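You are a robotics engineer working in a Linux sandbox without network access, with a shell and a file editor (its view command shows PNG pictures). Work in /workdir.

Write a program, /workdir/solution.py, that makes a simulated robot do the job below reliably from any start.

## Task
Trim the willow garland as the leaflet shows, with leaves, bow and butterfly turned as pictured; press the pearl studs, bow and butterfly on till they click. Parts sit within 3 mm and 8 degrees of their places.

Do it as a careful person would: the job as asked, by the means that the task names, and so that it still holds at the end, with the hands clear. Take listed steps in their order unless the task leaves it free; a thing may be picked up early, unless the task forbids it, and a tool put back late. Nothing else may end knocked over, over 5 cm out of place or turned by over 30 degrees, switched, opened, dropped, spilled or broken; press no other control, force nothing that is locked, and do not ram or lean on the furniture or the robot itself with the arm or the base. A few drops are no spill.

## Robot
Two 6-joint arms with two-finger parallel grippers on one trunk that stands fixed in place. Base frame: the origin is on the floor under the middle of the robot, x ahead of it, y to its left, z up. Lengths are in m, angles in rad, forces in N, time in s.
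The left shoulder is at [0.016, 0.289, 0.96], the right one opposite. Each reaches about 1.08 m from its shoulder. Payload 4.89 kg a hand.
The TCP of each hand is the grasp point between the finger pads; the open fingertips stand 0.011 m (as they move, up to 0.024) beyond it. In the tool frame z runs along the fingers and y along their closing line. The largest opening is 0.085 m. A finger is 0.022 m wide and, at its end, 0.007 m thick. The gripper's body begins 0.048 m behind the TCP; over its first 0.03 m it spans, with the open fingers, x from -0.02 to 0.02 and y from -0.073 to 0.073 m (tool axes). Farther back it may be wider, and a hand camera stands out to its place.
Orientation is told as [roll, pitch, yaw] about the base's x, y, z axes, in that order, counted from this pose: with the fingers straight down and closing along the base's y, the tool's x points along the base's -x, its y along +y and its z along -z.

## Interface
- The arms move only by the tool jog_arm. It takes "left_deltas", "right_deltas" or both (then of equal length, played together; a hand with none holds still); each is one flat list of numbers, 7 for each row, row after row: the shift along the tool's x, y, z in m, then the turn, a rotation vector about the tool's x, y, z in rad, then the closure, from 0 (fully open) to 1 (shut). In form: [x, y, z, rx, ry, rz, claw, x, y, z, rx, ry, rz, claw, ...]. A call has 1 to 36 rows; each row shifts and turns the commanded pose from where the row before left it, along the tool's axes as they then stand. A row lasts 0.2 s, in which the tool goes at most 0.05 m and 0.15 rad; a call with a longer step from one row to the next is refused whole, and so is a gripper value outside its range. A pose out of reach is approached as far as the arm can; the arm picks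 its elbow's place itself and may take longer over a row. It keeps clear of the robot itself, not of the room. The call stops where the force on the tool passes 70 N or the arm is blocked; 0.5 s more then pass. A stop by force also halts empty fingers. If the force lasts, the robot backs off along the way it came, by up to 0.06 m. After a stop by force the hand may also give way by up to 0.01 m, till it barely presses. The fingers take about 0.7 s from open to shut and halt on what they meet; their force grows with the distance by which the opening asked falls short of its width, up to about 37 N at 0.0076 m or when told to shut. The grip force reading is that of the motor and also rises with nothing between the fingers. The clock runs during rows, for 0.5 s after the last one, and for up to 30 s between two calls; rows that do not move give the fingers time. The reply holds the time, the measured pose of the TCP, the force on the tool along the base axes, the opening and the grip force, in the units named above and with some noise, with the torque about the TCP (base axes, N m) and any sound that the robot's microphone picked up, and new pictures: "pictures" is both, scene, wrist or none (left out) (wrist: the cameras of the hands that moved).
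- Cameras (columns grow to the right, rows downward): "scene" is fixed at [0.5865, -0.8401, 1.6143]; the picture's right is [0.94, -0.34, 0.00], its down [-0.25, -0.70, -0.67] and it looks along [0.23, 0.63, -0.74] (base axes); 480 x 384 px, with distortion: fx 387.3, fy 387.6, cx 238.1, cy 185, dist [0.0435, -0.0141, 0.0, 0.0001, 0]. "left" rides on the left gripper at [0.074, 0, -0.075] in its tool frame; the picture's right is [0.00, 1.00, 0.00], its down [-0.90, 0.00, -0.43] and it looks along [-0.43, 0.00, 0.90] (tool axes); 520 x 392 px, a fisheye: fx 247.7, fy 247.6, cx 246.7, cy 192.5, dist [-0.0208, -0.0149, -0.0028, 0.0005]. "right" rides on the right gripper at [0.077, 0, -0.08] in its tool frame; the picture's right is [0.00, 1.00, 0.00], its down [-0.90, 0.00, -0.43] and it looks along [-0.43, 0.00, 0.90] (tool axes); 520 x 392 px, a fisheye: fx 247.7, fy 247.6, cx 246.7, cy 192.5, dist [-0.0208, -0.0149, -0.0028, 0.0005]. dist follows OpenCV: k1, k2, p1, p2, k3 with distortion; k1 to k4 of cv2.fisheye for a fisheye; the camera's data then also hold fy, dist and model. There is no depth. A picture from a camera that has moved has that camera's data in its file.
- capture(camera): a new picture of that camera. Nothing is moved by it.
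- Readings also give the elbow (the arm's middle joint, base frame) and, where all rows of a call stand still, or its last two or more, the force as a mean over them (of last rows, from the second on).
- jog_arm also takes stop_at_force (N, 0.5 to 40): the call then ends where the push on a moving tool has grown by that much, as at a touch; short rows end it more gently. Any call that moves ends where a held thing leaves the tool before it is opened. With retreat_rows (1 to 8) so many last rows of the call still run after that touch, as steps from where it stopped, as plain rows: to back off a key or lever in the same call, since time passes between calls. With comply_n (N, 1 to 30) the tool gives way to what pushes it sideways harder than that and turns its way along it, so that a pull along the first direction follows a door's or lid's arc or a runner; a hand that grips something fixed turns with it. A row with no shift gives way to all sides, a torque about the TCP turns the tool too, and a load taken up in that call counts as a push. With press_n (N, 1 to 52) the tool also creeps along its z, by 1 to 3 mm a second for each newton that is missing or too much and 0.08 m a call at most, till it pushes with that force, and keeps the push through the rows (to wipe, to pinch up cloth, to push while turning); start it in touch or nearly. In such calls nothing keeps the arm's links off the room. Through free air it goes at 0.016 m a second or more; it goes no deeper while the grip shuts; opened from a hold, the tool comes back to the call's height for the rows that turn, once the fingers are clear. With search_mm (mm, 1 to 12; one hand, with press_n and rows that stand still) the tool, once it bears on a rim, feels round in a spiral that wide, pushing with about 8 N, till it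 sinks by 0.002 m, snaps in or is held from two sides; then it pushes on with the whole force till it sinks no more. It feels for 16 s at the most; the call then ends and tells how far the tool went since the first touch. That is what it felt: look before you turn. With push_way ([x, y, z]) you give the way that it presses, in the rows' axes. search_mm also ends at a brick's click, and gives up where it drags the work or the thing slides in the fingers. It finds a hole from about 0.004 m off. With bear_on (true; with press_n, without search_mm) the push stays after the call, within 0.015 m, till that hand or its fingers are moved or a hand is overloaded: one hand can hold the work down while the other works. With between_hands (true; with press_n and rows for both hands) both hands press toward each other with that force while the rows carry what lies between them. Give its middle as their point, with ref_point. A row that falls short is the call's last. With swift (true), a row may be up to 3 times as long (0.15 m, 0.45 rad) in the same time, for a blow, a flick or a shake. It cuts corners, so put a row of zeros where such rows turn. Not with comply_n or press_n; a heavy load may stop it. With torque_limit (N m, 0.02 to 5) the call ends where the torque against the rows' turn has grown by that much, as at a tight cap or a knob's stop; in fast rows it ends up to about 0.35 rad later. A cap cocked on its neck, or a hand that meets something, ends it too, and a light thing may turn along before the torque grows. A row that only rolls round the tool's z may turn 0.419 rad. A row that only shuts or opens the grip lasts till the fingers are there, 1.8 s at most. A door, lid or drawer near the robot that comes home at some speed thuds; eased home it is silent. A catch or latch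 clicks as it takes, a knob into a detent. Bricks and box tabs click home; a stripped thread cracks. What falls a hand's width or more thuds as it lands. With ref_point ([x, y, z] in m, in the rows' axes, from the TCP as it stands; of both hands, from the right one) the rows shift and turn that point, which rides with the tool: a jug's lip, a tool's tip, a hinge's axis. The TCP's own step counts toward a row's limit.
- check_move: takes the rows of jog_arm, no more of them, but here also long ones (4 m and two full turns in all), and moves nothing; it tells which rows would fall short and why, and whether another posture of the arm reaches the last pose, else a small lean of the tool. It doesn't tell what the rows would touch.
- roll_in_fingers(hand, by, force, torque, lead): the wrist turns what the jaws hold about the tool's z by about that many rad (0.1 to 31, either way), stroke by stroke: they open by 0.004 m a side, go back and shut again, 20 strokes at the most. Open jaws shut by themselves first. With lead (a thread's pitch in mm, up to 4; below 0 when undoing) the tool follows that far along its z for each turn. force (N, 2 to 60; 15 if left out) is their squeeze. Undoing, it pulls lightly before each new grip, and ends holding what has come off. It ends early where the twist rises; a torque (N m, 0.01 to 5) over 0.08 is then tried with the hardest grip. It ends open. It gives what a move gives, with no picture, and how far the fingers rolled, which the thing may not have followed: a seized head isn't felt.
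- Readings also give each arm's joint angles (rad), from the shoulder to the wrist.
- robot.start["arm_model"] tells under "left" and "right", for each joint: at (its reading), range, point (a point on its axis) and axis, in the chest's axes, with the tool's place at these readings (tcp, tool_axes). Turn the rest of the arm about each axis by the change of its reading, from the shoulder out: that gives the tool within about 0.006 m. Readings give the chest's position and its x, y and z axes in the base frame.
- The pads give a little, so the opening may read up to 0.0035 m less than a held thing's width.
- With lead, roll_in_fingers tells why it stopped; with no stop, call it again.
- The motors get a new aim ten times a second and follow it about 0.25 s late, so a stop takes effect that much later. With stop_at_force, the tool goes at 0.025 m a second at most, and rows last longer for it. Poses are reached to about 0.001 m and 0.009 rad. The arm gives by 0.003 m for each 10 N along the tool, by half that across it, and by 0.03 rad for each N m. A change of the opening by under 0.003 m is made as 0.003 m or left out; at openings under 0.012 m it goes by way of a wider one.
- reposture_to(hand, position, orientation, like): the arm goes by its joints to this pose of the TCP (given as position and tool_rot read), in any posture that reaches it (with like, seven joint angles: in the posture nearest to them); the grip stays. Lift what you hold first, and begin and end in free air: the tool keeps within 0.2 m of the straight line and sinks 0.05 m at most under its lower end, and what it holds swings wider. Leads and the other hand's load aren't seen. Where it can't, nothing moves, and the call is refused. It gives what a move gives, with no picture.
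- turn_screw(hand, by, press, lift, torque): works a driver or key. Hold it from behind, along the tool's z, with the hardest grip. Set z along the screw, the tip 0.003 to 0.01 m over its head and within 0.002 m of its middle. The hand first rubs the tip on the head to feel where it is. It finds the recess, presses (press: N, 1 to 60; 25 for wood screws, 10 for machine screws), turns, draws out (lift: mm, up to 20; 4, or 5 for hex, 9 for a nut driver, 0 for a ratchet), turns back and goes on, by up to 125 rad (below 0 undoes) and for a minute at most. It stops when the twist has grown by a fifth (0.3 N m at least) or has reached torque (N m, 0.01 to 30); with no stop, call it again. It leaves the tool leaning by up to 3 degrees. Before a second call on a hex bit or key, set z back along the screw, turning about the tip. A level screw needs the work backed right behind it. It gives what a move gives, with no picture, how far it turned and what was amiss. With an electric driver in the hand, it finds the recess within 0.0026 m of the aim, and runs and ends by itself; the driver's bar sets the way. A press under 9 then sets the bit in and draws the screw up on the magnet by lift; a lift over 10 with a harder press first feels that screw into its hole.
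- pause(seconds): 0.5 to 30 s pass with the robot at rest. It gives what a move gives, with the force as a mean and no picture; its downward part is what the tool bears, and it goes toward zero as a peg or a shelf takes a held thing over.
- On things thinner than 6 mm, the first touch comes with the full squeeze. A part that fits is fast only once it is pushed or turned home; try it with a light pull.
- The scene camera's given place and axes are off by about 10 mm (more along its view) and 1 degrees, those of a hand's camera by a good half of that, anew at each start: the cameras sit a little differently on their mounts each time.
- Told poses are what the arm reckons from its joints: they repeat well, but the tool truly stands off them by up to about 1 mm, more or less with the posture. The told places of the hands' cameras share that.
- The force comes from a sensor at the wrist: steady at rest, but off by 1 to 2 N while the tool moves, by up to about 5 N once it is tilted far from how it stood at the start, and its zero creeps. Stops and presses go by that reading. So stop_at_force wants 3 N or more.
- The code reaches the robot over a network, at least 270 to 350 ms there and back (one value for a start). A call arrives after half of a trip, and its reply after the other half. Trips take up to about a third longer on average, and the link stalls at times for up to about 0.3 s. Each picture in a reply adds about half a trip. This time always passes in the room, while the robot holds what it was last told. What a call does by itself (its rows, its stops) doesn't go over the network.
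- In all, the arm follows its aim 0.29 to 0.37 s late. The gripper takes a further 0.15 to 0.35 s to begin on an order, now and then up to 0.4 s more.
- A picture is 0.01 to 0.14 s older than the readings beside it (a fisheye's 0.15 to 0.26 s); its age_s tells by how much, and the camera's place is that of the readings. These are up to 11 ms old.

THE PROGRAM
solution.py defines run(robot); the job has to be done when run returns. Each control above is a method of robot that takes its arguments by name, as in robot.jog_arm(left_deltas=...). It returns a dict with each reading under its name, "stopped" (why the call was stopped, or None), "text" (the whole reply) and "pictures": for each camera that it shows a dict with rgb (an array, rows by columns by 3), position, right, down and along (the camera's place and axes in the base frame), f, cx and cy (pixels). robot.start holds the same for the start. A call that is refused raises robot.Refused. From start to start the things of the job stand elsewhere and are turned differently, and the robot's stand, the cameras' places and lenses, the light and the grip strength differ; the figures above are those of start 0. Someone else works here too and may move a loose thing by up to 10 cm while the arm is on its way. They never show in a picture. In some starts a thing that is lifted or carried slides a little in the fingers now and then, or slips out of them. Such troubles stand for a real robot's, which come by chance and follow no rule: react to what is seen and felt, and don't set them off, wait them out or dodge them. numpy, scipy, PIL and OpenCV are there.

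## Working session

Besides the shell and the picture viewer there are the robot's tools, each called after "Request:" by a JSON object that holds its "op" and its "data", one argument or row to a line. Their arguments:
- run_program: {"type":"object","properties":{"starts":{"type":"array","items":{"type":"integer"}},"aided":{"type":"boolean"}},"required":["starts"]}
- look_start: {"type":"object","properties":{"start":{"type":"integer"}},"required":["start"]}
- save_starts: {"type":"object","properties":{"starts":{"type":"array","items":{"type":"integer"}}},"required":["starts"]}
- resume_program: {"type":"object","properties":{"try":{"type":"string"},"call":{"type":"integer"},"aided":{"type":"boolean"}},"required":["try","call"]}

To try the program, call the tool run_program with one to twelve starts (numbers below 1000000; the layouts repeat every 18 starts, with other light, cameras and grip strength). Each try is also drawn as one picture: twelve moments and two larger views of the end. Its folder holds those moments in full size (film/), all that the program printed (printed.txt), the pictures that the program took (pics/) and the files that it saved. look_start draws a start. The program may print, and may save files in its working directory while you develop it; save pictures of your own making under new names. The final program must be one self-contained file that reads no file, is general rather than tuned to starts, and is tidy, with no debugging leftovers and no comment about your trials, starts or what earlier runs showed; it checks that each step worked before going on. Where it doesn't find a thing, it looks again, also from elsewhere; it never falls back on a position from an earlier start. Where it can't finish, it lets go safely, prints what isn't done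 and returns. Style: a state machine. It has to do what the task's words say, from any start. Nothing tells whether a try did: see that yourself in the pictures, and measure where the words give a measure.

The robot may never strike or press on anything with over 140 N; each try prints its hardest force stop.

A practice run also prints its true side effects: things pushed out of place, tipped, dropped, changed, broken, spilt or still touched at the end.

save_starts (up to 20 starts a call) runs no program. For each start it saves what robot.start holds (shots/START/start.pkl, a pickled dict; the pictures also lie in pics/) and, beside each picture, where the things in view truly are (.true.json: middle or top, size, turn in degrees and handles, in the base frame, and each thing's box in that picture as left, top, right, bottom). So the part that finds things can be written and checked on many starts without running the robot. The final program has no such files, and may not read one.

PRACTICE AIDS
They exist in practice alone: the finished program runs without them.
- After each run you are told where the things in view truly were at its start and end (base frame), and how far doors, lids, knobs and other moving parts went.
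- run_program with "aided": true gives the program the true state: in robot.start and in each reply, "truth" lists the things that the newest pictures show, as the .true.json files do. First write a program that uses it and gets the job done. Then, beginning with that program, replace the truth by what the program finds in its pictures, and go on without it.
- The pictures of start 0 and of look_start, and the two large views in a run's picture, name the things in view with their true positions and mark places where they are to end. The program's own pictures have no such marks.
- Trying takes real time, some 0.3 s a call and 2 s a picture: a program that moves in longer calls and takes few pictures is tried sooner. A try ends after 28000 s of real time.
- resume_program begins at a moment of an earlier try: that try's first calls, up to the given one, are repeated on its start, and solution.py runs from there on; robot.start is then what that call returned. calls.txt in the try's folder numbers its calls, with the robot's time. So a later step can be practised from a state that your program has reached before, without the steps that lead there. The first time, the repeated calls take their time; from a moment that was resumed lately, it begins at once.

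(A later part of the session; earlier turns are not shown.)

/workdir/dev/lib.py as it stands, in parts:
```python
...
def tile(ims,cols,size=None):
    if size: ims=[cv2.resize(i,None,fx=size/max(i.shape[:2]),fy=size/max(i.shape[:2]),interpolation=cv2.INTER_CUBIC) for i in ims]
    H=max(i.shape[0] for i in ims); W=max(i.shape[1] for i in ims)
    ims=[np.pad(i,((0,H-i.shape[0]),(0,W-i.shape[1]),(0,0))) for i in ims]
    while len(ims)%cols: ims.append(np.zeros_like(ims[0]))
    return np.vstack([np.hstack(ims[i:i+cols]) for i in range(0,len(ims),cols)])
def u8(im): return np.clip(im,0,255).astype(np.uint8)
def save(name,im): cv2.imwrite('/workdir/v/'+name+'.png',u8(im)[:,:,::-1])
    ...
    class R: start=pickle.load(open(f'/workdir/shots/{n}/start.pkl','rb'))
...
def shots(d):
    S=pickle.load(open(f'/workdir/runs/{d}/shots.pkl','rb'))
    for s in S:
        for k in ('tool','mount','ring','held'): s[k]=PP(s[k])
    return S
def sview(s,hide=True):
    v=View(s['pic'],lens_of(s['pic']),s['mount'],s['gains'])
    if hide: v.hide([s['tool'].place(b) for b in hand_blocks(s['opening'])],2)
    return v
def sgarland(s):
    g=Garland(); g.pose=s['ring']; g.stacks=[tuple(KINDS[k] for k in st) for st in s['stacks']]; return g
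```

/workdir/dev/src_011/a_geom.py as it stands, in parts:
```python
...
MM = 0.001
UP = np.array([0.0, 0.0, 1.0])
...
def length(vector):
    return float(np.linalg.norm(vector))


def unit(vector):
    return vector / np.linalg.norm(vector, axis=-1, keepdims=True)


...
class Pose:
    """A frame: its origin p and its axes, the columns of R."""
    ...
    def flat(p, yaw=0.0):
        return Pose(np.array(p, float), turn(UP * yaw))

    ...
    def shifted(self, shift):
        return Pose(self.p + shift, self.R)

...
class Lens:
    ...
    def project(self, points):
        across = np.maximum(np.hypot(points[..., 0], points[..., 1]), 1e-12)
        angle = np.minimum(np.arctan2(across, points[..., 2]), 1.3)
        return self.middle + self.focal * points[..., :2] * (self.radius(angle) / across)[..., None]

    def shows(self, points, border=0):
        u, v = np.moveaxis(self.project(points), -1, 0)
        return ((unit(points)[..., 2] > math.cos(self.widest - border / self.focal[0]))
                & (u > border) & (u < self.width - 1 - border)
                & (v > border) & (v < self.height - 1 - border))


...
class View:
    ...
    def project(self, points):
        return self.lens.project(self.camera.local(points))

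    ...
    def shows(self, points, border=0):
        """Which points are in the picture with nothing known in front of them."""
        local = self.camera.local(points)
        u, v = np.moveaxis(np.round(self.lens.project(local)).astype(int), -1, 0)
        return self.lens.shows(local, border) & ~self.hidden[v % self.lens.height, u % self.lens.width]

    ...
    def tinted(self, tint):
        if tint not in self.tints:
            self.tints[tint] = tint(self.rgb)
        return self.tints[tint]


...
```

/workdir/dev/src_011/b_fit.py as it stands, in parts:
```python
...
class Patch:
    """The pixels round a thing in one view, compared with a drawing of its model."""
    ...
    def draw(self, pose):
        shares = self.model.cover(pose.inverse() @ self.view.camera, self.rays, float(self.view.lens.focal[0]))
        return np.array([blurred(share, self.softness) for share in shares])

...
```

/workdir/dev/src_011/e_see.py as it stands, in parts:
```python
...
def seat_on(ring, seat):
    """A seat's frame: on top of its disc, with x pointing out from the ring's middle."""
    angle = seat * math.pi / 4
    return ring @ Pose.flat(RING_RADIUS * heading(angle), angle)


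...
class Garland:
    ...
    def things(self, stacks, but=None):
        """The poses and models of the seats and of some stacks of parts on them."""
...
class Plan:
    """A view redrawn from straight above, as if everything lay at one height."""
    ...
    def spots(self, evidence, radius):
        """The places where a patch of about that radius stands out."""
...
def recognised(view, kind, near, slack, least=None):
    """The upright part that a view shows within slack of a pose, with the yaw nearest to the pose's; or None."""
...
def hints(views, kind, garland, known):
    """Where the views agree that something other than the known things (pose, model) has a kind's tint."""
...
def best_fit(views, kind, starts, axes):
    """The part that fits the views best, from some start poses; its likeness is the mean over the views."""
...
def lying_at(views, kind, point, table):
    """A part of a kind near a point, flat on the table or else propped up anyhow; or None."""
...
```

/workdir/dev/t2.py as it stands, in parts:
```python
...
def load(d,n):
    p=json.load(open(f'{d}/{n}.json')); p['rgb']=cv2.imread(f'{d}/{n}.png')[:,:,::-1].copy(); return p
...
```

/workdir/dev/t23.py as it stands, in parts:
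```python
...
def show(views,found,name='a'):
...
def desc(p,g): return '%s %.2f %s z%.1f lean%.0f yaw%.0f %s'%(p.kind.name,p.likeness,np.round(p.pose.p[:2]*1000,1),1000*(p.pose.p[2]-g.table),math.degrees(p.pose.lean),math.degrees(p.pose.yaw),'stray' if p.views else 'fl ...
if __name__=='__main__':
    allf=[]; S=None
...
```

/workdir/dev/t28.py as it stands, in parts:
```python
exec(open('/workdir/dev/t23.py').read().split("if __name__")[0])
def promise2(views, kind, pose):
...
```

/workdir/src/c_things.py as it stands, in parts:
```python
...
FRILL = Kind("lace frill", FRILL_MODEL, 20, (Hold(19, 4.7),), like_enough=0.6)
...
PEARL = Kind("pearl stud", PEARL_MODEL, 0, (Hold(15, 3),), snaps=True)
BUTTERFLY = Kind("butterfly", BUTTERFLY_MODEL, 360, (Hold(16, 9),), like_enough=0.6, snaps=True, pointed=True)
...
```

View /workdir/v/a.png

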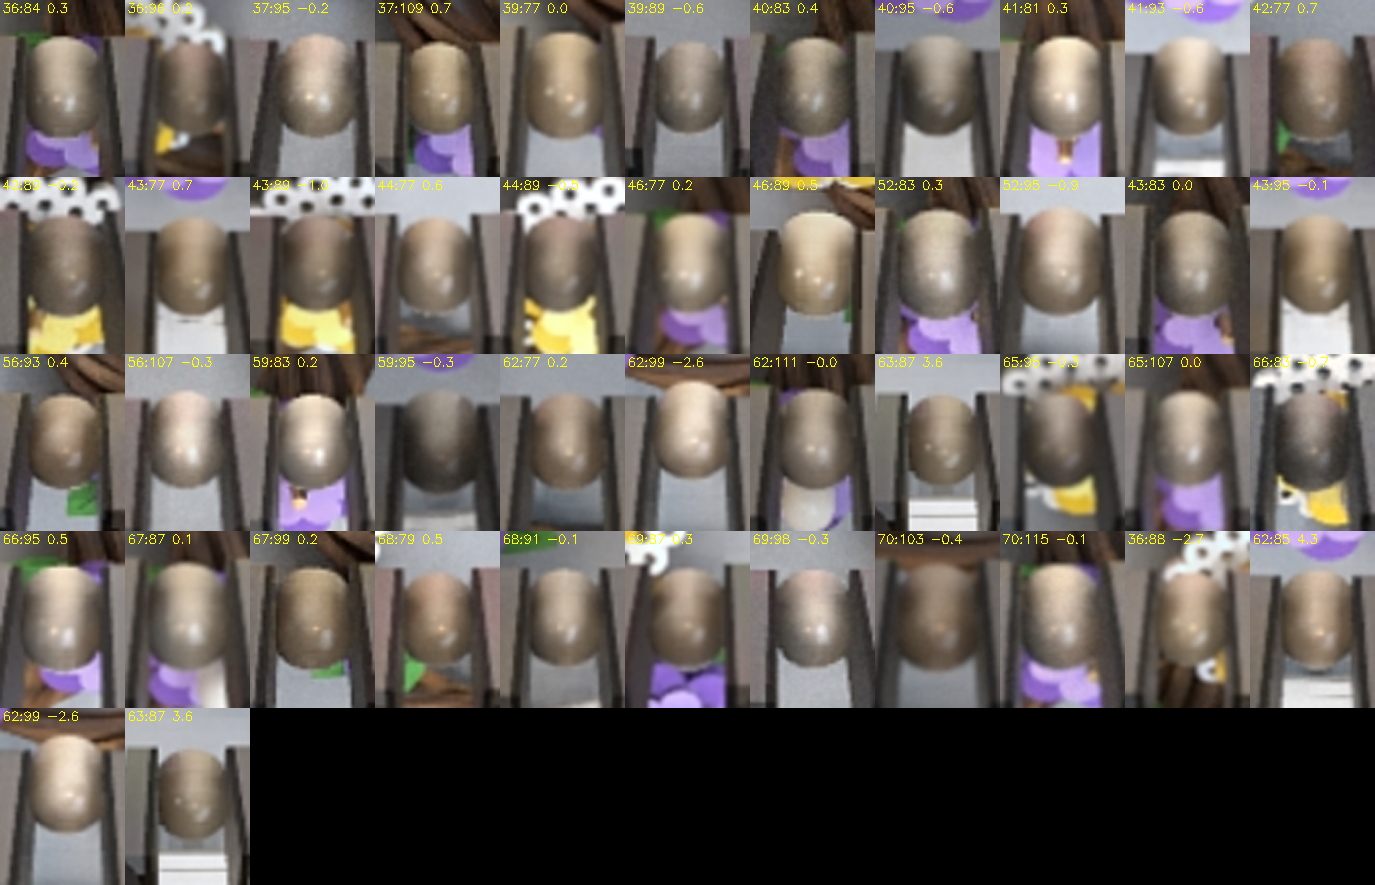

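```bash
cd /workdir; cat > dev/t32.py <<'E'
exec(open('/workdir/dev/lib.py').read())
O=pickle.load(open('dev/pearls.pkl','rb'))
def strength(self, pose, sig):
    normal = np.array(np.gradient(self.draw(pose)[0])) * self.seen
    size = np.hypot(*normal)
    slope = np.array(np.gradient(np.log(self.rgb + 25), axis=(0, 1)))
    across = np.linalg.norm(np.einsum("dvu,dvuc->vuc", normal, slope), axis=2)
    return float((size * np.tanh(across / (sig * size + 1e-6))).sum() / (size.sum() + 1e-6))
res=[]
for o in O:
    s=o['s']; v=sview(s); P=s['tool']@s['held']; along=unit(np.cross(s['tool'].R[:,1],UP))
    pt=Patch(v,PEARL.model,P,0.0); pt=Patch(v,PEARL.model,P,3.0); pt.rgb=v.rgb[pt.window]; pt.softness=0.65
    xs=np.arange(-6,6.01,0.25); r=[]
    for sig in (0.1,0.25):
        sc=np.array([strength(pt,P.shifted(along*x*MM),sig) for x in xs]); k=sc.argmax()
        far=sc[np.abs(xs-xs[k])>1.6].max(); r+=[xs[k],sc[k],sc[k]-far]
    old=float(re.search(r'x(\S+)',o['blk'])[1]); res.append([old]+r)
    if abs(old-r[0])>0.8 or abs(old-r[3])>0.8 or r[2]<0.08: print(o['run'],o['i'],old,np.round(r,2))
res=np.array(res); ok=np.abs(res[:,0])<2
print(np.median(res[ok],axis=0),res[ok].std(axis=0),np.std(res[ok,0]-res[ok,1]),res.min(axis=0))
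E
python dev/t32.py
```

```text
010_start36 88 -2.7 [0.   0.81 0.14 0.   0.55 0.11]
010_start43 107 -0.8 [-0.5   0.55  0.04 -0.5   0.38  0.05]
010_start46 85 -0.3 [ 0.    0.83  0.07 -0.5   0.62  0.08]
010_start46 89 0.5 [0.   0.76 0.08 0.25 0.56 0.12]
010_start52 103 0.1 [-1.    0.81  0.16 -0.75  0.56  0.15]
014_start62 85 4.3 [0.25 0.65 0.1  0.25 0.38 0.04]
014_start62 103 -1.0 [-0.5   0.83  0.05 -1.25  0.61  0.13]
014_start63 87 3.6 [-0.5   0.68  0.17 -0.5   0.43  0.11]
014_start65 95 -0.3 [ 0.    0.84  0.04 -0.25  0.62  0.12]
014_start68 83 0.0 [-1.    0.92  0.19 -0.75  0.73  0.24]
[ 0.    -0.25   0.8    0.202 -0.25   0.561  0.209] [0.426 0.361 0.105 0.065 0.367 0.132 0.086] 0.388668820398554 [-2.7   -3.     0.548  0.039 -3.     0.338  0.036]
```

```bash
cd /workdir; cat > dev/x.py <<'E'
exec(open('/workdir/dev/lib.py').read())
ims=[]
for d,I in (('014_start63',(89,90,91,92,93,95,96)),('014_start62',(87,88,89,90,92))):
    S=shots(d)
    for i in I:
        s=S[i]; v=sview(s); c=v.project(seat_on(s['ring'],7).p+UP*0.025).astype(int); r=40 if i not in (96,92) or (i==92 and '63' in d) else 80
        im=cv2.resize(u8(v.rgb[max(c[1]-r,0):c[1]+r,max(c[0]-r,0):c[0]+r]),(250,250),interpolation=cv2.INTER_CUBIC).copy()
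        cv2.putText(im,d[-2:]+':%d'%i,(2,14),0,0.5,(255,255,0),1); ims.append(im)
save('a',tile(ims,6))
E
python dev/x.py
```

```text
(no output)
```

View /workdir/v/a.png

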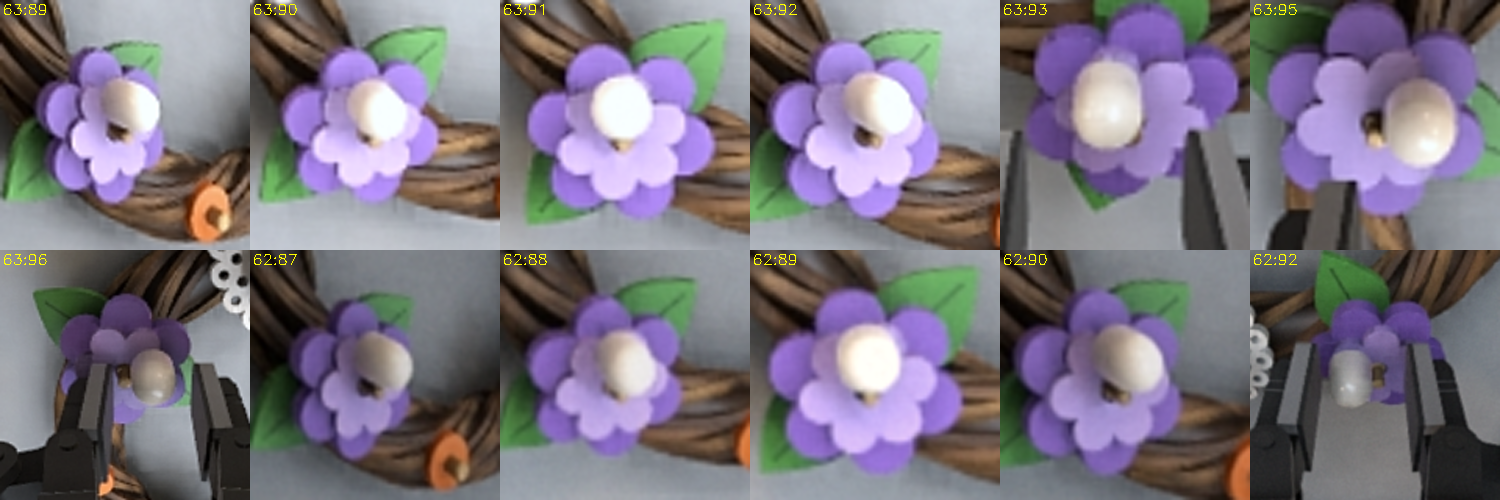

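```bash
cd /workdir; head -8 runs/014_start71/trace.txt | cut -c1-300; cat > dev/x.py <<'E'
exec(open('/workdir/dev/t23.py').read().split("if __name__")[0])
S=shots('014_start71'); g=sgarland(S[100]); T=np.array([1.052,-0.414,g.table]); ims=[]
for i in list(range(0,40))+list(range(74,126)):
    s=S[i]
    if s['hand']!='right' or s['ring'] is None: continue
    v=sview(s)
    if not v.shows(T): continue
    p=recognised(v,FRILL,Pose.flat(T),0.01,0.1); sp=Plan(v,g.table+0.006).spots(v.tinted(eyelets),FRILL.model.radius); 
    print(i,p and round(p.likeness,2),'spot %.0f'%(1000*min([length((x-T)[:2]) for x in sp]+[1])),'dist %.2f'%length(v.camera.p-T),end=' | ')
    c=v.project(T).astype(int); im=cv2.resize(u8(v.rgb[max(c[1]-40,0):c[1]+40,max(c[0]-40,0):c[0]+40]),(160,160),interpolation=cv2.INTER_CUBIC).copy(); cv2.putText(im,str(i),(2,14),0,0.5,(255,255,0),1); ims.append(im)
save('b',tile(ims[:24],8)); print()
S=shots('014_start56'); V=[sview(s) for s in S[125:129]]; g=sgarland(S[128]); H=hints(V,BUTTERFLY,g,list(g.things(g.stacks)))
print(seat_on(g.pose,0).p,[np.round((p-[0,0,g.table])*1000).tolist() for p in H])
out=[]
for h in H[:3]:
    p=lying_at(V,BUTTERFLY,h,g.table); print(p and desc(p,g))
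    if p: p.views=V; out.append(p)
p=best_fit(V,BUTTERFLY,[seat_on(g.pose,0)],range(6)); print(desc(p,g)); p.views=V; out.append(p)
show(V,out)
E
python dev/x.py
```

```text
  find_ring
  calibrate
    (815.3,-33.4,775.1) (0.0,0.0,0.0) [('butt', 0.69)] {'leaf pair': 2, 'lace frill': 2, 'purple flower': 1, 'yellow flower': 1, 'pink flower': 1, 'pearl stud': 3, 'bow': 1}
  calibrate
    (815.2,-35.4,774.3) (0.8,2.7,1.5) [('butt', 0.69)] {'lace frill': 1, 'yellow flower': 1}
  choose
  survey
     s25-38 sought 1s
1 None spot 310 dist 0.56 | 4 None spot 250 dist 0.53 | 6 None spot 494 dist 0.62 | 9 None spot 63 dist 0.43 | 10 0.64 spot 27 dist 0.34 | 11 None spot 104 dist 0.38 | 12 None spot 52 dist 0.50 | 82 None spot 111 dist 0.44 | 83 None spot 47 dist 0.34 | 84 None spot 104 dist 0.38 | 85 None spot 95 dist 0.50 | 86 None spot 294 dist 0.61 | 89 None spot 104 dist 0.44 | 90 None spot 211 dist 0.46 | 92 None spot 33 dist 0.33 | 94 None spot 67 dist 0.43 | 95 None spot 234 dist 0.54 | 96 None spot 50 dist 0.47 | 97 0.64 spot 12 dist 0.37 | 98 None spot 37 dist 0.31 | 99 None spot 38 dist 0.33 | 122 None spot 105 dist 0.44 | 123 None spot 112 dist 0.34 | 124 None spot 105 dist 0.38 | 125 None spot 53 dist 0.50 | 
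[ 0.93  -0.044  0.774] [[924.0, -46.0, 34.0]]
butterfly 0.51 [927.6 -43.9] z35.0 lean1 yaw12 stray
butterfly 0.51 [927.6 -43.9] z35.0 lean1 yaw12 flat
```

View /workdir/v/b.png

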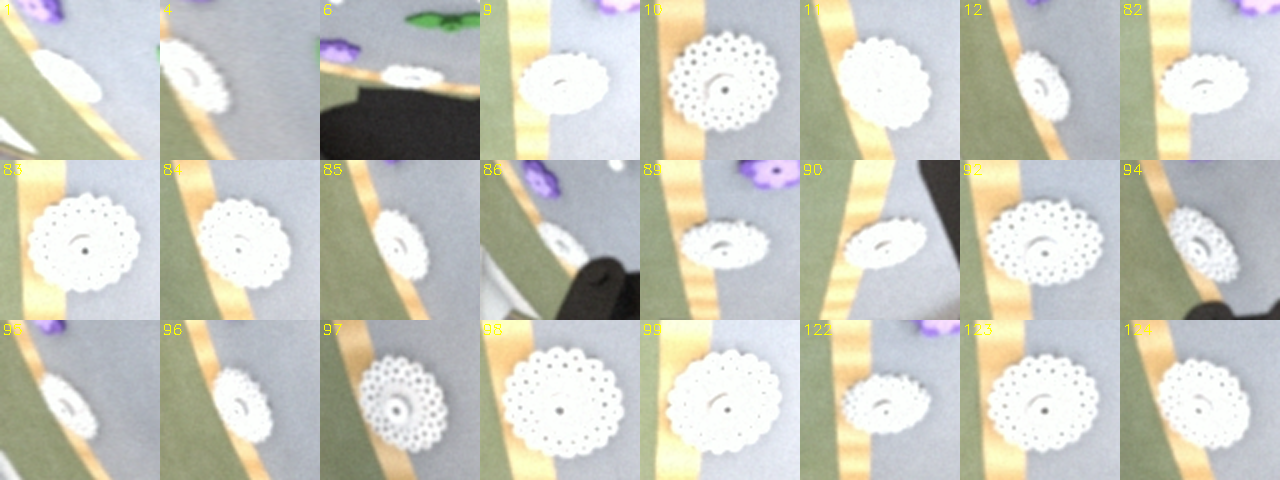

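View /workdir/v/a.png

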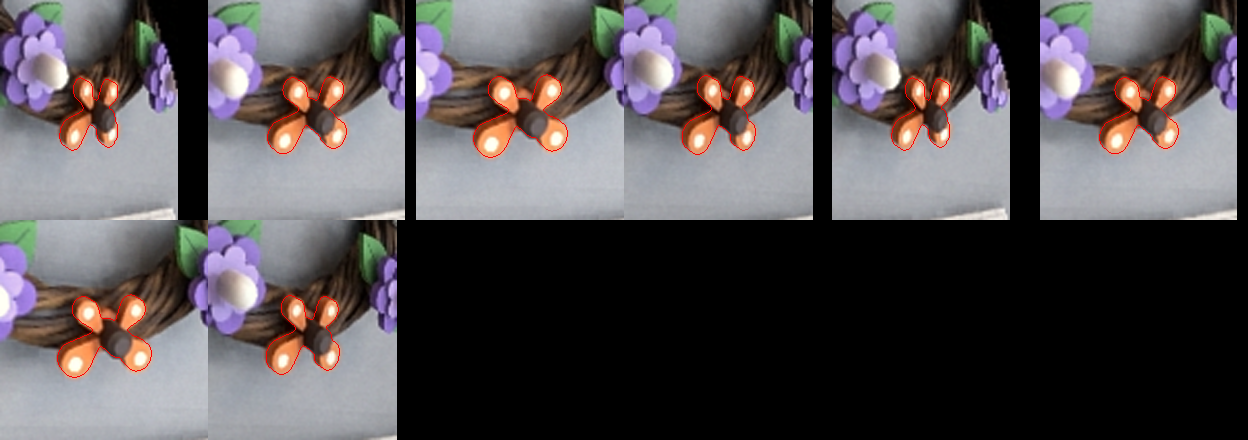

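```bash
cd /workdir; wc -l src/*.py; cat src/a_geom.py src/b_fit.py
```

```text
  217 src/a_geom.py
  287 src/b_fit.py
  133 src/c_things.py
  217 src/d_arm.py
  417 src/e_see.py
  259 src/f_plan.py
  497 src/g_job.py
 2027 total
import collections
import copy
import dataclasses
import functools
import itertools
import math
import re
from dataclasses import dataclass

import cv2
import numpy as np
from scipy.optimize import least_squares, linear_sum_assignment
from scipy.spatial.transform import Rotation

MM = 0.001
UP = np.array([0.0, 0.0, 1.0])
FINGERS_DOWN = np.diag([-1.0, 1.0, -1.0])


# ---------------------------------------------------------------- geometry

def turn(vector):
    """The rotation matrix of a rotation vector."""
    return cv2.Rodrigues(np.asarray(vector, float))[0]


def turn_vector(matrix):
    return Rotation.from_matrix(matrix).as_rotvec()


def wrap(angle, period=2 * math.pi):
    return (angle + period / 2) % period - period / 2


def heading(angle):
    return np.array([math.cos(angle), math.sin(angle), 0.0])


def length(vector):
    return float(np.linalg.norm(vector))


def unit(vector):
    return vector / np.linalg.norm(vector, axis=-1, keepdims=True)


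@dataclass
class Pose:
    """A frame: its origin p and its axes, the columns of R."""
    p: np.ndarray
    R: np.ndarray

    @staticmethod
    def flat(p, yaw=0.0):
        return Pose(np.array(p, float), turn(UP * yaw))

    def __matmul__(self, other):
        return Pose(self.p + self.R @ other.p, self.R @ other.R)

    def inverse(self):
        return Pose(-self.R.T @ self.p, self.R.T)

    def place(self, points):
        return np.asarray(points, float) @ self.R.T + self.p

    def local(self, points):
        return (np.asarray(points, float) - self.p) @ self.R

    def shifted(self, shift):
        return Pose(self.p + shift, self.R)

    def at_height(self, z):
        return Pose(np.r_[self.p[:2], z], self.R)

    def moved(self, twist):
        """Shifted by twist[:3] and turned about its own origin by twist[3:]."""
        return Pose(self.p + twist[:3], turn(twist[3:]) @ self.R)

    def twist_to(self, other):
        return np.r_[other.p - self.p, turn_vector(other.R @ self.R.T)]

    @property
    def yaw(self):
        return math.atan2(self.R[1, 0] - self.R[0, 1], self.R[0, 0] + self.R[1, 1])

    @property
    def lean(self):
        return math.acos(min(1.0, max(-1.0, self.R[2, 2])))


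# ---------------------------------------------------------------- cameras

class Lens:
    """Maps between pixels and rays in a camera's own axes."""

    def __init__(self, picture):
        self.focal = np.array([picture["f"], picture.get("fy", picture["f"])], float)
        self.middle = np.array([picture["cx"], picture["cy"]], float)
        self.fisheye = picture.get("model") == "fisheye"
        self.dist = np.r_[picture.get("dist", []), np.zeros(5)]
        self.height, self.width = picture["rgb"].shape[:2]
        self.widest = 1.08 if self.fisheye else 0.9
        grid = np.dstack(np.meshgrid(np.arange(self.width), np.arange(self.height)))
        self.rays = self.ray(grid).astype(np.float32)
        self.usable = self.rays[..., 2] > math.cos(self.widest)

    def radius(self, angle):
        k = self.dist
        if self.fisheye:
            s = angle * angle
            return angle * (1 + s * (k[0] + s * (k[1] + s * (k[2] + s * k[3]))))
        s = np.tan(angle) ** 2
        return np.tan(angle) * (1 + s * (k[0] + s * (k[1] + s * k[4])))

    def ray(self, pixels):
        offset = (pixels - self.middle) / self.focal
        radius = np.maximum(np.linalg.norm(offset, axis=-1, keepdims=True), 1e-9)
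        angles = np.linspace(0.0, 1.3, 1000)
        angle = np.interp(radius, self.radius(angles), angles)
        return np.concatenate([offset * np.sin(angle) / radius, np.cos(angle)], axis=-1)

    def project(self, points):
        across = np.maximum(np.hypot(points[..., 0], points[..., 1]), 1e-12)
        angle = np.minimum(np.arctan2(across, points[..., 2]), 1.3)
        return self.middle + self.focal * points[..., :2] * (self.radius(angle) / across)[..., None]

    def shows(self, points, border=0):
        u, v = np.moveaxis(self.project(points), -1, 0)
        return ((unit(points)[..., 2] > math.cos(self.widest - border / self.focal[0]))
                & (u > border) & (u < self.width - 1 - border)
                & (v > border) & (v < self.height - 1 - border))


def white_balance(rgb):
    """The gains that take out the colour cast which a picture's greys show."""
    pixels = np.asarray(rgb, np.float32)[::4, ::4, :3].reshape(-1, 3)
    low, high = pixels.min(axis=1), pixels.max(axis=1)
    greys = pixels[(high - low < 0.22 * high) & (low > 50) & (high < 245)]
    cast = np.median(greys / greys[:, 1:2], axis=0) if len(greys) > 200 else np.ones(3)
    return (np.array([0.99, 1.0, 1.03]) / cast).astype(np.float32)


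class View:
    """A picture with its camera's place; mount corrects the place that the robot tells."""

    def __init__(self, picture, lens, mount=None, gains=1.0):
        self.rgb = np.asarray(picture["rgb"], np.float32)[..., :3] * gains
        self.lens = lens
        axes = np.array([picture["right"], picture["down"], picture["along"]], float).T
        self.told = Pose(np.array(picture["position"], float), Rotation.from_matrix(axes).as_matrix())
        self.camera = self.told @ mount if mount else self.told
        self.hidden = ~lens.usable
        self.tints = {}

    def project(self, points):
        return self.lens.project(self.camera.local(points))

    def meet(self, pixels, height):
        """Where the pixels' rays meet a level plane."""
        rays = self.lens.ray(np.asarray(pixels, float)) @ self.camera.R.T
        return self.camera.p + rays * (height - self.camera.p[2]) / np.minimum(rays[..., 2:], -1e-3)

    def shows(self, points, border=0):
        """Which points are in the picture with nothing known in front of them."""
        local = self.camera.local(points)
        u, v = np.moveaxis(np.round(self.lens.project(local)).astype(int), -1, 0)
        return self.lens.shows(local, border) & ~self.hidden[v % self.lens.height, u % self.lens.width]

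    def hide(self, bodies, margin):
        """Marks the pixels that some convex bodies cover, each given by its corners."""
        mask = np.zeros(self.hidden.shape, np.uint8)
        for corners in bodies:
            cv2.fillConvexPoly(mask, cv2.convexHull(np.round(self.project(corners)).astype(np.int32)), 1)
        self.hidden = self.hidden | (cv2.dilate(mask, np.ones((2 * margin + 1,) * 2, np.uint8)) > 0)

    def tinted(self, tint):
        if tint not in self.tints:
            self.tints[tint] = tint(self.rgb)
        return self.tints[tint]


def hue_tint(hue, spread, least):
    """A function that tells from 0 to 1 how far each pixel has a hue (degrees) and a least saturation."""
    def tint(rgb):
        h, s, v = cv2.split(cv2.cvtColor(rgb, cv2.COLOR_RGB2HSV))
        return (np.clip(3 - 3 * np.abs(wrap(h - hue, 360)) / spread, 0, 1)
                * np.clip((s - least) / 0.1, 0, 1) * np.clip((v - 20) / 20, 0, 1))
    return tint


def paleness(rgb):
    """From 0 where a pixel is coloured or dark to 1 where it is white or light grey."""
    _, s, v = cv2.split(cv2.cvtColor(rgb, cv2.COLOR_RGB2HSV))
    return np.clip((0.24 - s) / 0.1, 0, 1) * np.clip((v - 70) / 40, 0, 1)


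def lightness(rgb):
    return 120 * np.log(rgb.min(axis=2) / 40 + 1)


def white_knobs(rgb):
    """How far each pixel is pale and lighter than the ground; long light strips count as ground."""
    level, slant = cv2.GaussianBlur(lightness(rgb), (0, 0), 0.8), np.eye(37, dtype=np.uint8)
    lines = (np.ones((1, 51), np.uint8), np.ones((51, 1), np.uint8), slant, slant[::-1].copy())
    ground = np.max([cv2.morphologyEx(level, cv2.MORPH_OPEN, line) for line in lines], axis=0)
    return np.tanh((level - ground) / 10) * paleness(rgb)


def eyelets(rgb):
    """How far each pixel is a small dark spot in something pale."""
    kernel = cv2.getStructuringElement(cv2.MORPH_ELLIPSE, (11, 11))
    depth = cv2.morphologyEx(lightness(rgb), cv2.MORPH_BLACKHAT, kernel)
    return 3 * np.tanh(depth / 35) * cv2.morphologyEx(paleness(rgb), cv2.MORPH_CLOSE, kernel)


def true_colour(rgb):
    return rgb


# ---------------------------------------------------------------- shape models

class Outline:
    """A flat figure, as a table of signed distances in mm; figures are functions of x and y."""
    HALF, STEP = 60.0, 0.25

    def __init__(self, *figures):
        axis = np.arange(-self.HALF, self.HALF + self.STEP, self.STEP, dtype=np.float32)
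        x, y = np.meshgrid(axis, axis)
        self.table = np.min([figure(x, y) for figure in figures], axis=0).astype(np.float32)
        self.radius = float(np.hypot(x, y)[self.table < self.STEP].max())

    def __call__(self, x, y):
        return cv2.remap(self.table, (x + self.HALF) / self.STEP, (y + self.HALF) / self.STEP,
                         cv2.INTER_LINEAR, borderMode=cv2.BORDER_REPLICATE)


def disc(radius, out=0.0, degrees=0.0):
    cx, cy, _ = out * heading(math.radians(degrees))
    return lambda x, y: np.hypot(x - cx, y - cy) - radius


def rosette(count, radius, out, degrees=0.0):
    return [disc(radius, out, degrees + 360 * k / count) for k in range(count)]


def polygon(corners, degrees=0.0):
    corners = np.array(corners, float) @ turn(UP * math.radians(degrees))[:2, :2].T

    def distance(x, y):
        nearest, inside = np.full(x.shape, np.inf), np.zeros(x.shape, bool)
        for (ax, ay), (bx, by) in zip(corners, np.roll(corners, 1, axis=0)):
            ex, ey, px, py = bx - ax, by - ay, x - ax, y - ay
            along = np.clip((px * ex + py * ey) / (ex * ex + ey * ey), 0, 1)
            nearest = np.minimum(nearest, np.hypot(px - along * ex, py - along * ey))
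            inside ^= ((ay > y) != (by > y)) & ((px * ey - py * ex) * ey < 0)
        return np.where(inside, -nearest, nearest)
    return distance


def wings(*circles):
    """The hull of some circles (x, y, radius) and its mirror image in the x axis."""
    rim = np.array([np.array([x, y]) + radius * heading(k * math.pi / 16)[:2]
                    for x, y, radius in circles for k in range(32)], np.float32)
    hull = cv2.convexHull(rim)[:, 0]
    return [polygon(hull), polygon(hull * [1, -1])]


def mirrored(half):
    """The corners of a figure that is symmetric about the x axis, from those on one side."""
    return list(half) + [(x, -y) for x, y in reversed(half) if y]


@dataclass
class Layer:
    """An upright prism from low to high (mm), with named faces; a number as outline is a circle's radius."""
    outline: object
    low: float
    high: float
    top: str
    side: str = None

    @property
    def radius(self):
        return self.outline.radius if isinstance(self.outline, Outline) else self.outline

    def corners(self):
        """The corners (m) of a convex body that encloses it closely."""
        rim = self.radius * np.array([heading(k * math.pi / 8)[:2] for k in range(16)])
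        if isinstance(self.outline, Outline):
            inside = np.argwhere(self.outline.table < Outline.STEP)[:, ::-1] * Outline.STEP - Outline.HALF
            rim = inside[np.argmax(inside @ rim.T, axis=0)]
        return MM * np.array([[x, y, z] for z in (self.low, self.high) for x, y in rim])

    def gap(self, x, y):
        return self.outline(x, y) if isinstance(self.outline, Outline) else np.hypot(x, y) - self.outline

    def distances(self, eye, run_x, run_y):
        """How far each ray passes outside the whole prism, and outside its top face."""
        def at(z):
            return eye[0] + run_x * (z - eye[2]), eye[1] + run_y * (z - eye[2])

        if isinstance(self.outline, Outline):
            count = 1 + math.ceil((self.high - self.low) / 1.3)
            cuts = [self.outline(*at(z)) for z in np.linspace(self.high, self.low, count).tolist()]
            return np.min(cuts, axis=0), cuts[0]
        closest = eye[2] - (eye[0] * run_x + eye[1] * run_y) / (run_x ** 2 + run_y ** 2 + 1e-9)
        return (np.hypot(*at(np.clip(closest, self.low, self.high))) - self.outline,
                np.hypot(*at(self.high)) - self.outline)


class Model:
    """A thing as a stack of layers, lowest first.

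    colours gives each face's colour, the ground's first. The thing is sought in pictures by a tint,
    in which its faces have the given shades; a face with no shade is left out of the comparison.
    """

    def __init__(self, *layers, tint=true_colour, shades=None, **colours):
        self.layers, self.tint, self.colours, self.given_shades = layers, tint, colours, shades
        self.faces = list(colours)
        shades = colours if shades is None else {"ground": 0, **shades}
        self.shades = np.array([shades.get(face, 0) for face in self.faces], np.float32)
        self.telling = np.array([face in shades for face in self.faces], np.float32)
        self.height = max(layer.high for layer in layers) * MM
        self.radius = max(layer.radius for layer in layers) * MM
        self.hull = MM * np.array([layer.radius * heading(k * math.pi / 8) + z * UP
                                   for layer in layers for z in (layer.low, layer.high) for k in range(16)])

    def upside_down(self):
        """The thing turned on its face; layers with no thickness count as holes right through it."""
        top = self.height / MM
        solids = [dataclasses.replace(layer, low=top - layer.high, high=top - layer.low)
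                  for layer in reversed(self.layers) if layer.high > layer.low]
        holes = [dataclasses.replace(layer, low=top, high=top) for layer in self.layers if layer.high == layer.low]
        return Model(*solids, *holes, tint=self.tint, shades=self.given_shades, **self.colours)

    def footprint(self):
        """Points spread over its underside."""
        x, y = np.mgrid[-45:46:3, -45:46:3].astype(np.float32)
        inside = np.min([layer.gap(x, y) for layer in self.layers], axis=0) < 0
        return MM * np.dstack([x, y, 0 * x])[inside]

    def cover(self, camera, rays, focal):
        """For each face, the share of each pixel that it covers; camera is in the thing's frame."""
        rays = rays @ camera.R.T.astype(np.float32)
        steep = np.copysign(np.maximum(np.abs(rays[..., 2]), 0.02), rays[..., 2])
        run_x, run_y = rays[..., 0] / steep, rays[..., 1] / steep
        eye = (camera.p / MM).tolist()
        pixel = 1.25 * length(eye) / focal
        shares = np.zeros((len(self.faces),) + rays.shape[:2], np.float32)
        shares[0] = 1.0
        for layer in self.layers:
            whole, top = (np.clip(0.5 - d / pixel, 0, 1) for d in layer.distances(eye, run_x, run_y))
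            shares *= 1 - whole
            shares[self.faces.index(layer.top)] += top
            shares[self.faces.index(layer.side or layer.top)] += whole - top
        return shares


# ---------------------------------------------------------------- fitting a model to pictures

def blurred(image, sigma):
    return cv2.GaussianBlur(image, (0, 0), sigma, borderType=cv2.BORDER_REPLICATE)


def correlation(first, second):
    first, second = ((values - values.mean(axis=0)).ravel() for values in (first, second))
    return float(first @ second / (length(first) * length(second) + 1e-6))


class Patch:
    """The pixels round a thing in one view, compared with a drawing of its model."""

    def __init__(self, view, model, pose, blur):
        self.view, self.model = view, model
        corners = view.project(pose.place(model.hull))
        size = np.array([view.lens.width, view.lens.height])
        margin = 7 + 3 * blur
        u0, v0 = np.clip(corners.min(axis=0) - margin, 0, size - 8).astype(int)
        u1, v1 = np.clip(corners.max(axis=0) + margin, [u0 + 8, v0 + 8], size).astype(int)
        self.window = (slice(v0, v1), slice(u0, u1))
        self.rays = view.lens.rays[self.window]
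        self.seen = (~view.hidden[self.window]).astype(np.float32)
        self.rgb = blurred(view.rgb[self.window], blur) if blur else view.rgb[self.window]
        self.softness = math.hypot(0.65, blur)
        self.reach = 3.0 + 2.0 * blur
        self.trust = self.seen

    def draw(self, pose):
        shares = self.model.cover(pose.inverse() @ self.view.camera, self.rays, float(self.view.lens.focal[0]))
        return np.array([blurred(share, self.softness) for share in shares])

    def paint(self, shares):
        """Each face's colour at each pixel, taken from where the face shows nearby."""
        colours = []
        for share in shares:
            weight = share ** 6 * self.trust
            sums = np.dstack([self.rgb * weight[..., None], weight])
            sums = (blurred(sums, self.reach) + 0.01 * cv2.blur(sums, (31, 31))
                    + 0.002 * sums.mean(axis=(0, 1)))
            colours.append(sums[..., :3] / (sums[..., 3:] + 1e-12))
        colours = np.array(colours)
        for _ in range(2):
            miss = self.rgb - np.einsum("kvu,kvuc->vuc", shares, colours)
            for share, colour in zip(shares, colours):
                weight = share * self.trust
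                sums = blurred(np.dstack([miss * weight[..., None], weight]), 1.5 * self.reach)
                colour += sums[..., :3] / (sums[..., 3:] + 0.01)
        return colours

    def equations(self, pose, twists):
        """The normal equations for a step along the twists."""
        shares = self.draw(pose)
        colours = self.paint(shares)
        self.shares, self.drawn = shares, np.einsum("kvu,kvuc->vuc", shares, colours)
        miss = self.rgb - self.drawn
        slopes = np.array([np.einsum("kvu,kvuc->vuc", self.draw(pose.moved(twist)) - shares, colours)
                           for twist in twists]).reshape(len(twists), -1)
        edges = (shares.max(axis=0) < 0.95) * self.seen
        size = np.square(miss).sum(axis=2)
        self.noise = max(float(np.median(size[edges > 0])) if edges.any() else 0.0, 12.0)
        self.trust = self.seen / (1 + size / (8 * self.noise))
        weighted = slopes * np.repeat(self.trust.ravel(), 3) / self.noise
        return weighted @ slopes.T, weighted @ miss.ravel()

    def sketch(self, pose):
        """The model's shades, and the pixels on it and just round it by which it is told."""
        shares = self.draw(pose)
        near = cv2.dilate(1 - shares[0], cv2.getStructuringElement(cv2.MORPH_ELLIPSE, (13, 13))) > 0.5
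        telling = np.tensordot(shares, self.model.telling, (0, 0)) > 0.8
        return np.tensordot(shares, self.model.shades, (0, 0)), near & telling

    def likeness(self, pose):
        """The correlation of the picture's tint with the model's shades."""
        drawn, near = self.sketch(pose)
        near &= self.seen > 0
        if near.sum() < 30:
            return 0.0
        return correlation(drawn[near], self.view.tinted(self.model.tint)[self.window][near])

    def inner_likeness(self, pose):
        """The correlation of the picture's lightness with the model's, within its outline."""
        shares = self.draw(pose)
        inside = (shares[0] < 0.02) & (self.seen > 0)
        if inside.sum() < 30:
            return 0.0
        drawn = np.tensordot(shares, np.array(list(self.model.colours.values()), np.float32), (0, 0))
        return correlation(drawn[inside].sum(axis=1), self.rgb[inside].sum(axis=1))


SHIFT, TURN = 0.1 * MM, 0.004
AXES = np.diag([SHIFT] * 3 + [TURN] * 3)


def fit(views, model, pose, twists, slack=None, blurs=(2.0, 0.0)):
    """Moves pose along the twists till the model matches the views.

    slack tells for each twist, in multiples of it, how far the start pose may be off.
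    Returns the pose and the last patches.
    """
    twists = np.array(twists)
    stiffness = np.diag(1 / np.square(np.full(len(twists), 100.0) if slack is None else np.array(slack, float)))
    gone = np.zeros(len(twists))
    for blur in blurs:
        patches = [Patch(view, model, pose.moved(gone @ twists), blur) for view in views]
        for _ in range(10):
            terms = [patch.equations(pose.moved(gone @ twists), twists) for patch in patches]
            normal = 0.05 * sum(term[0] for term in terms) + stiffness
            step = np.linalg.solve(normal, 0.05 * sum(term[1] for term in terms) - stiffness @ gone)
            step *= min(1.3, (8 + 8 * blur) / max(np.abs(step).max(), 1e-9))
            gone += step
            if np.abs(step).max() < 0.15 + 0.4 * blur:
                break
    return pose.moved(gone @ twists), patches


def across_sight(view, point):
    """Two twists that shift a point across the camera's line of sight."""
    sight = unit(point - view.camera.p)
    first = unit(np.cross(sight, view.camera.R[:, 1]))
    return [np.r_[SHIFT * way, 0, 0, 0] for way in (first, np.cross(sight, first))]


def seek(view, model, pose, reach):
    """Slides a drawing of the thing up to reach pixels about; returns the best likeness and pose."""
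    patch = Patch(view, model, pose, 0.0)
    drawn, near = patch.sketch(pose)
    if near.sum() < 30:
        return 0.0, pose
    rows, columns = patch.window
    padded = cv2.copyMakeBorder(view.tinted(model.tint), *[reach] * 4, cv2.BORDER_REPLICATE)
    field = padded[rows.start:rows.stop + 2 * reach, columns.start:columns.stop + 2 * reach]
    field, drawn, mask = np.atleast_3d(field), np.atleast_3d(drawn), np.atleast_3d(near).astype(np.float32)
    drawn = (drawn - drawn[near].mean(axis=0)) * mask
    product, spread = 0.0, 0.001 * mask.sum()
    for channel in range(drawn.shape[2]):
        seen = field[..., channel] - field[..., channel].mean()
        product += cv2.matchTemplate(seen, drawn[..., channel], cv2.TM_CCORR)
        spread += (cv2.matchTemplate(seen * seen, mask, cv2.TM_CCORR)
                   - cv2.matchTemplate(seen, mask, cv2.TM_CCORR) ** 2 / mask.sum())
    _, likeness, _, best = cv2.minMaxLoc(product / (np.sqrt(np.abs(spread)) * length(drawn) + 1e-6))
    return likeness, Pose(view.meet(view.project(pose.p) + best - reach, pose.p[2]), pose.R)
```

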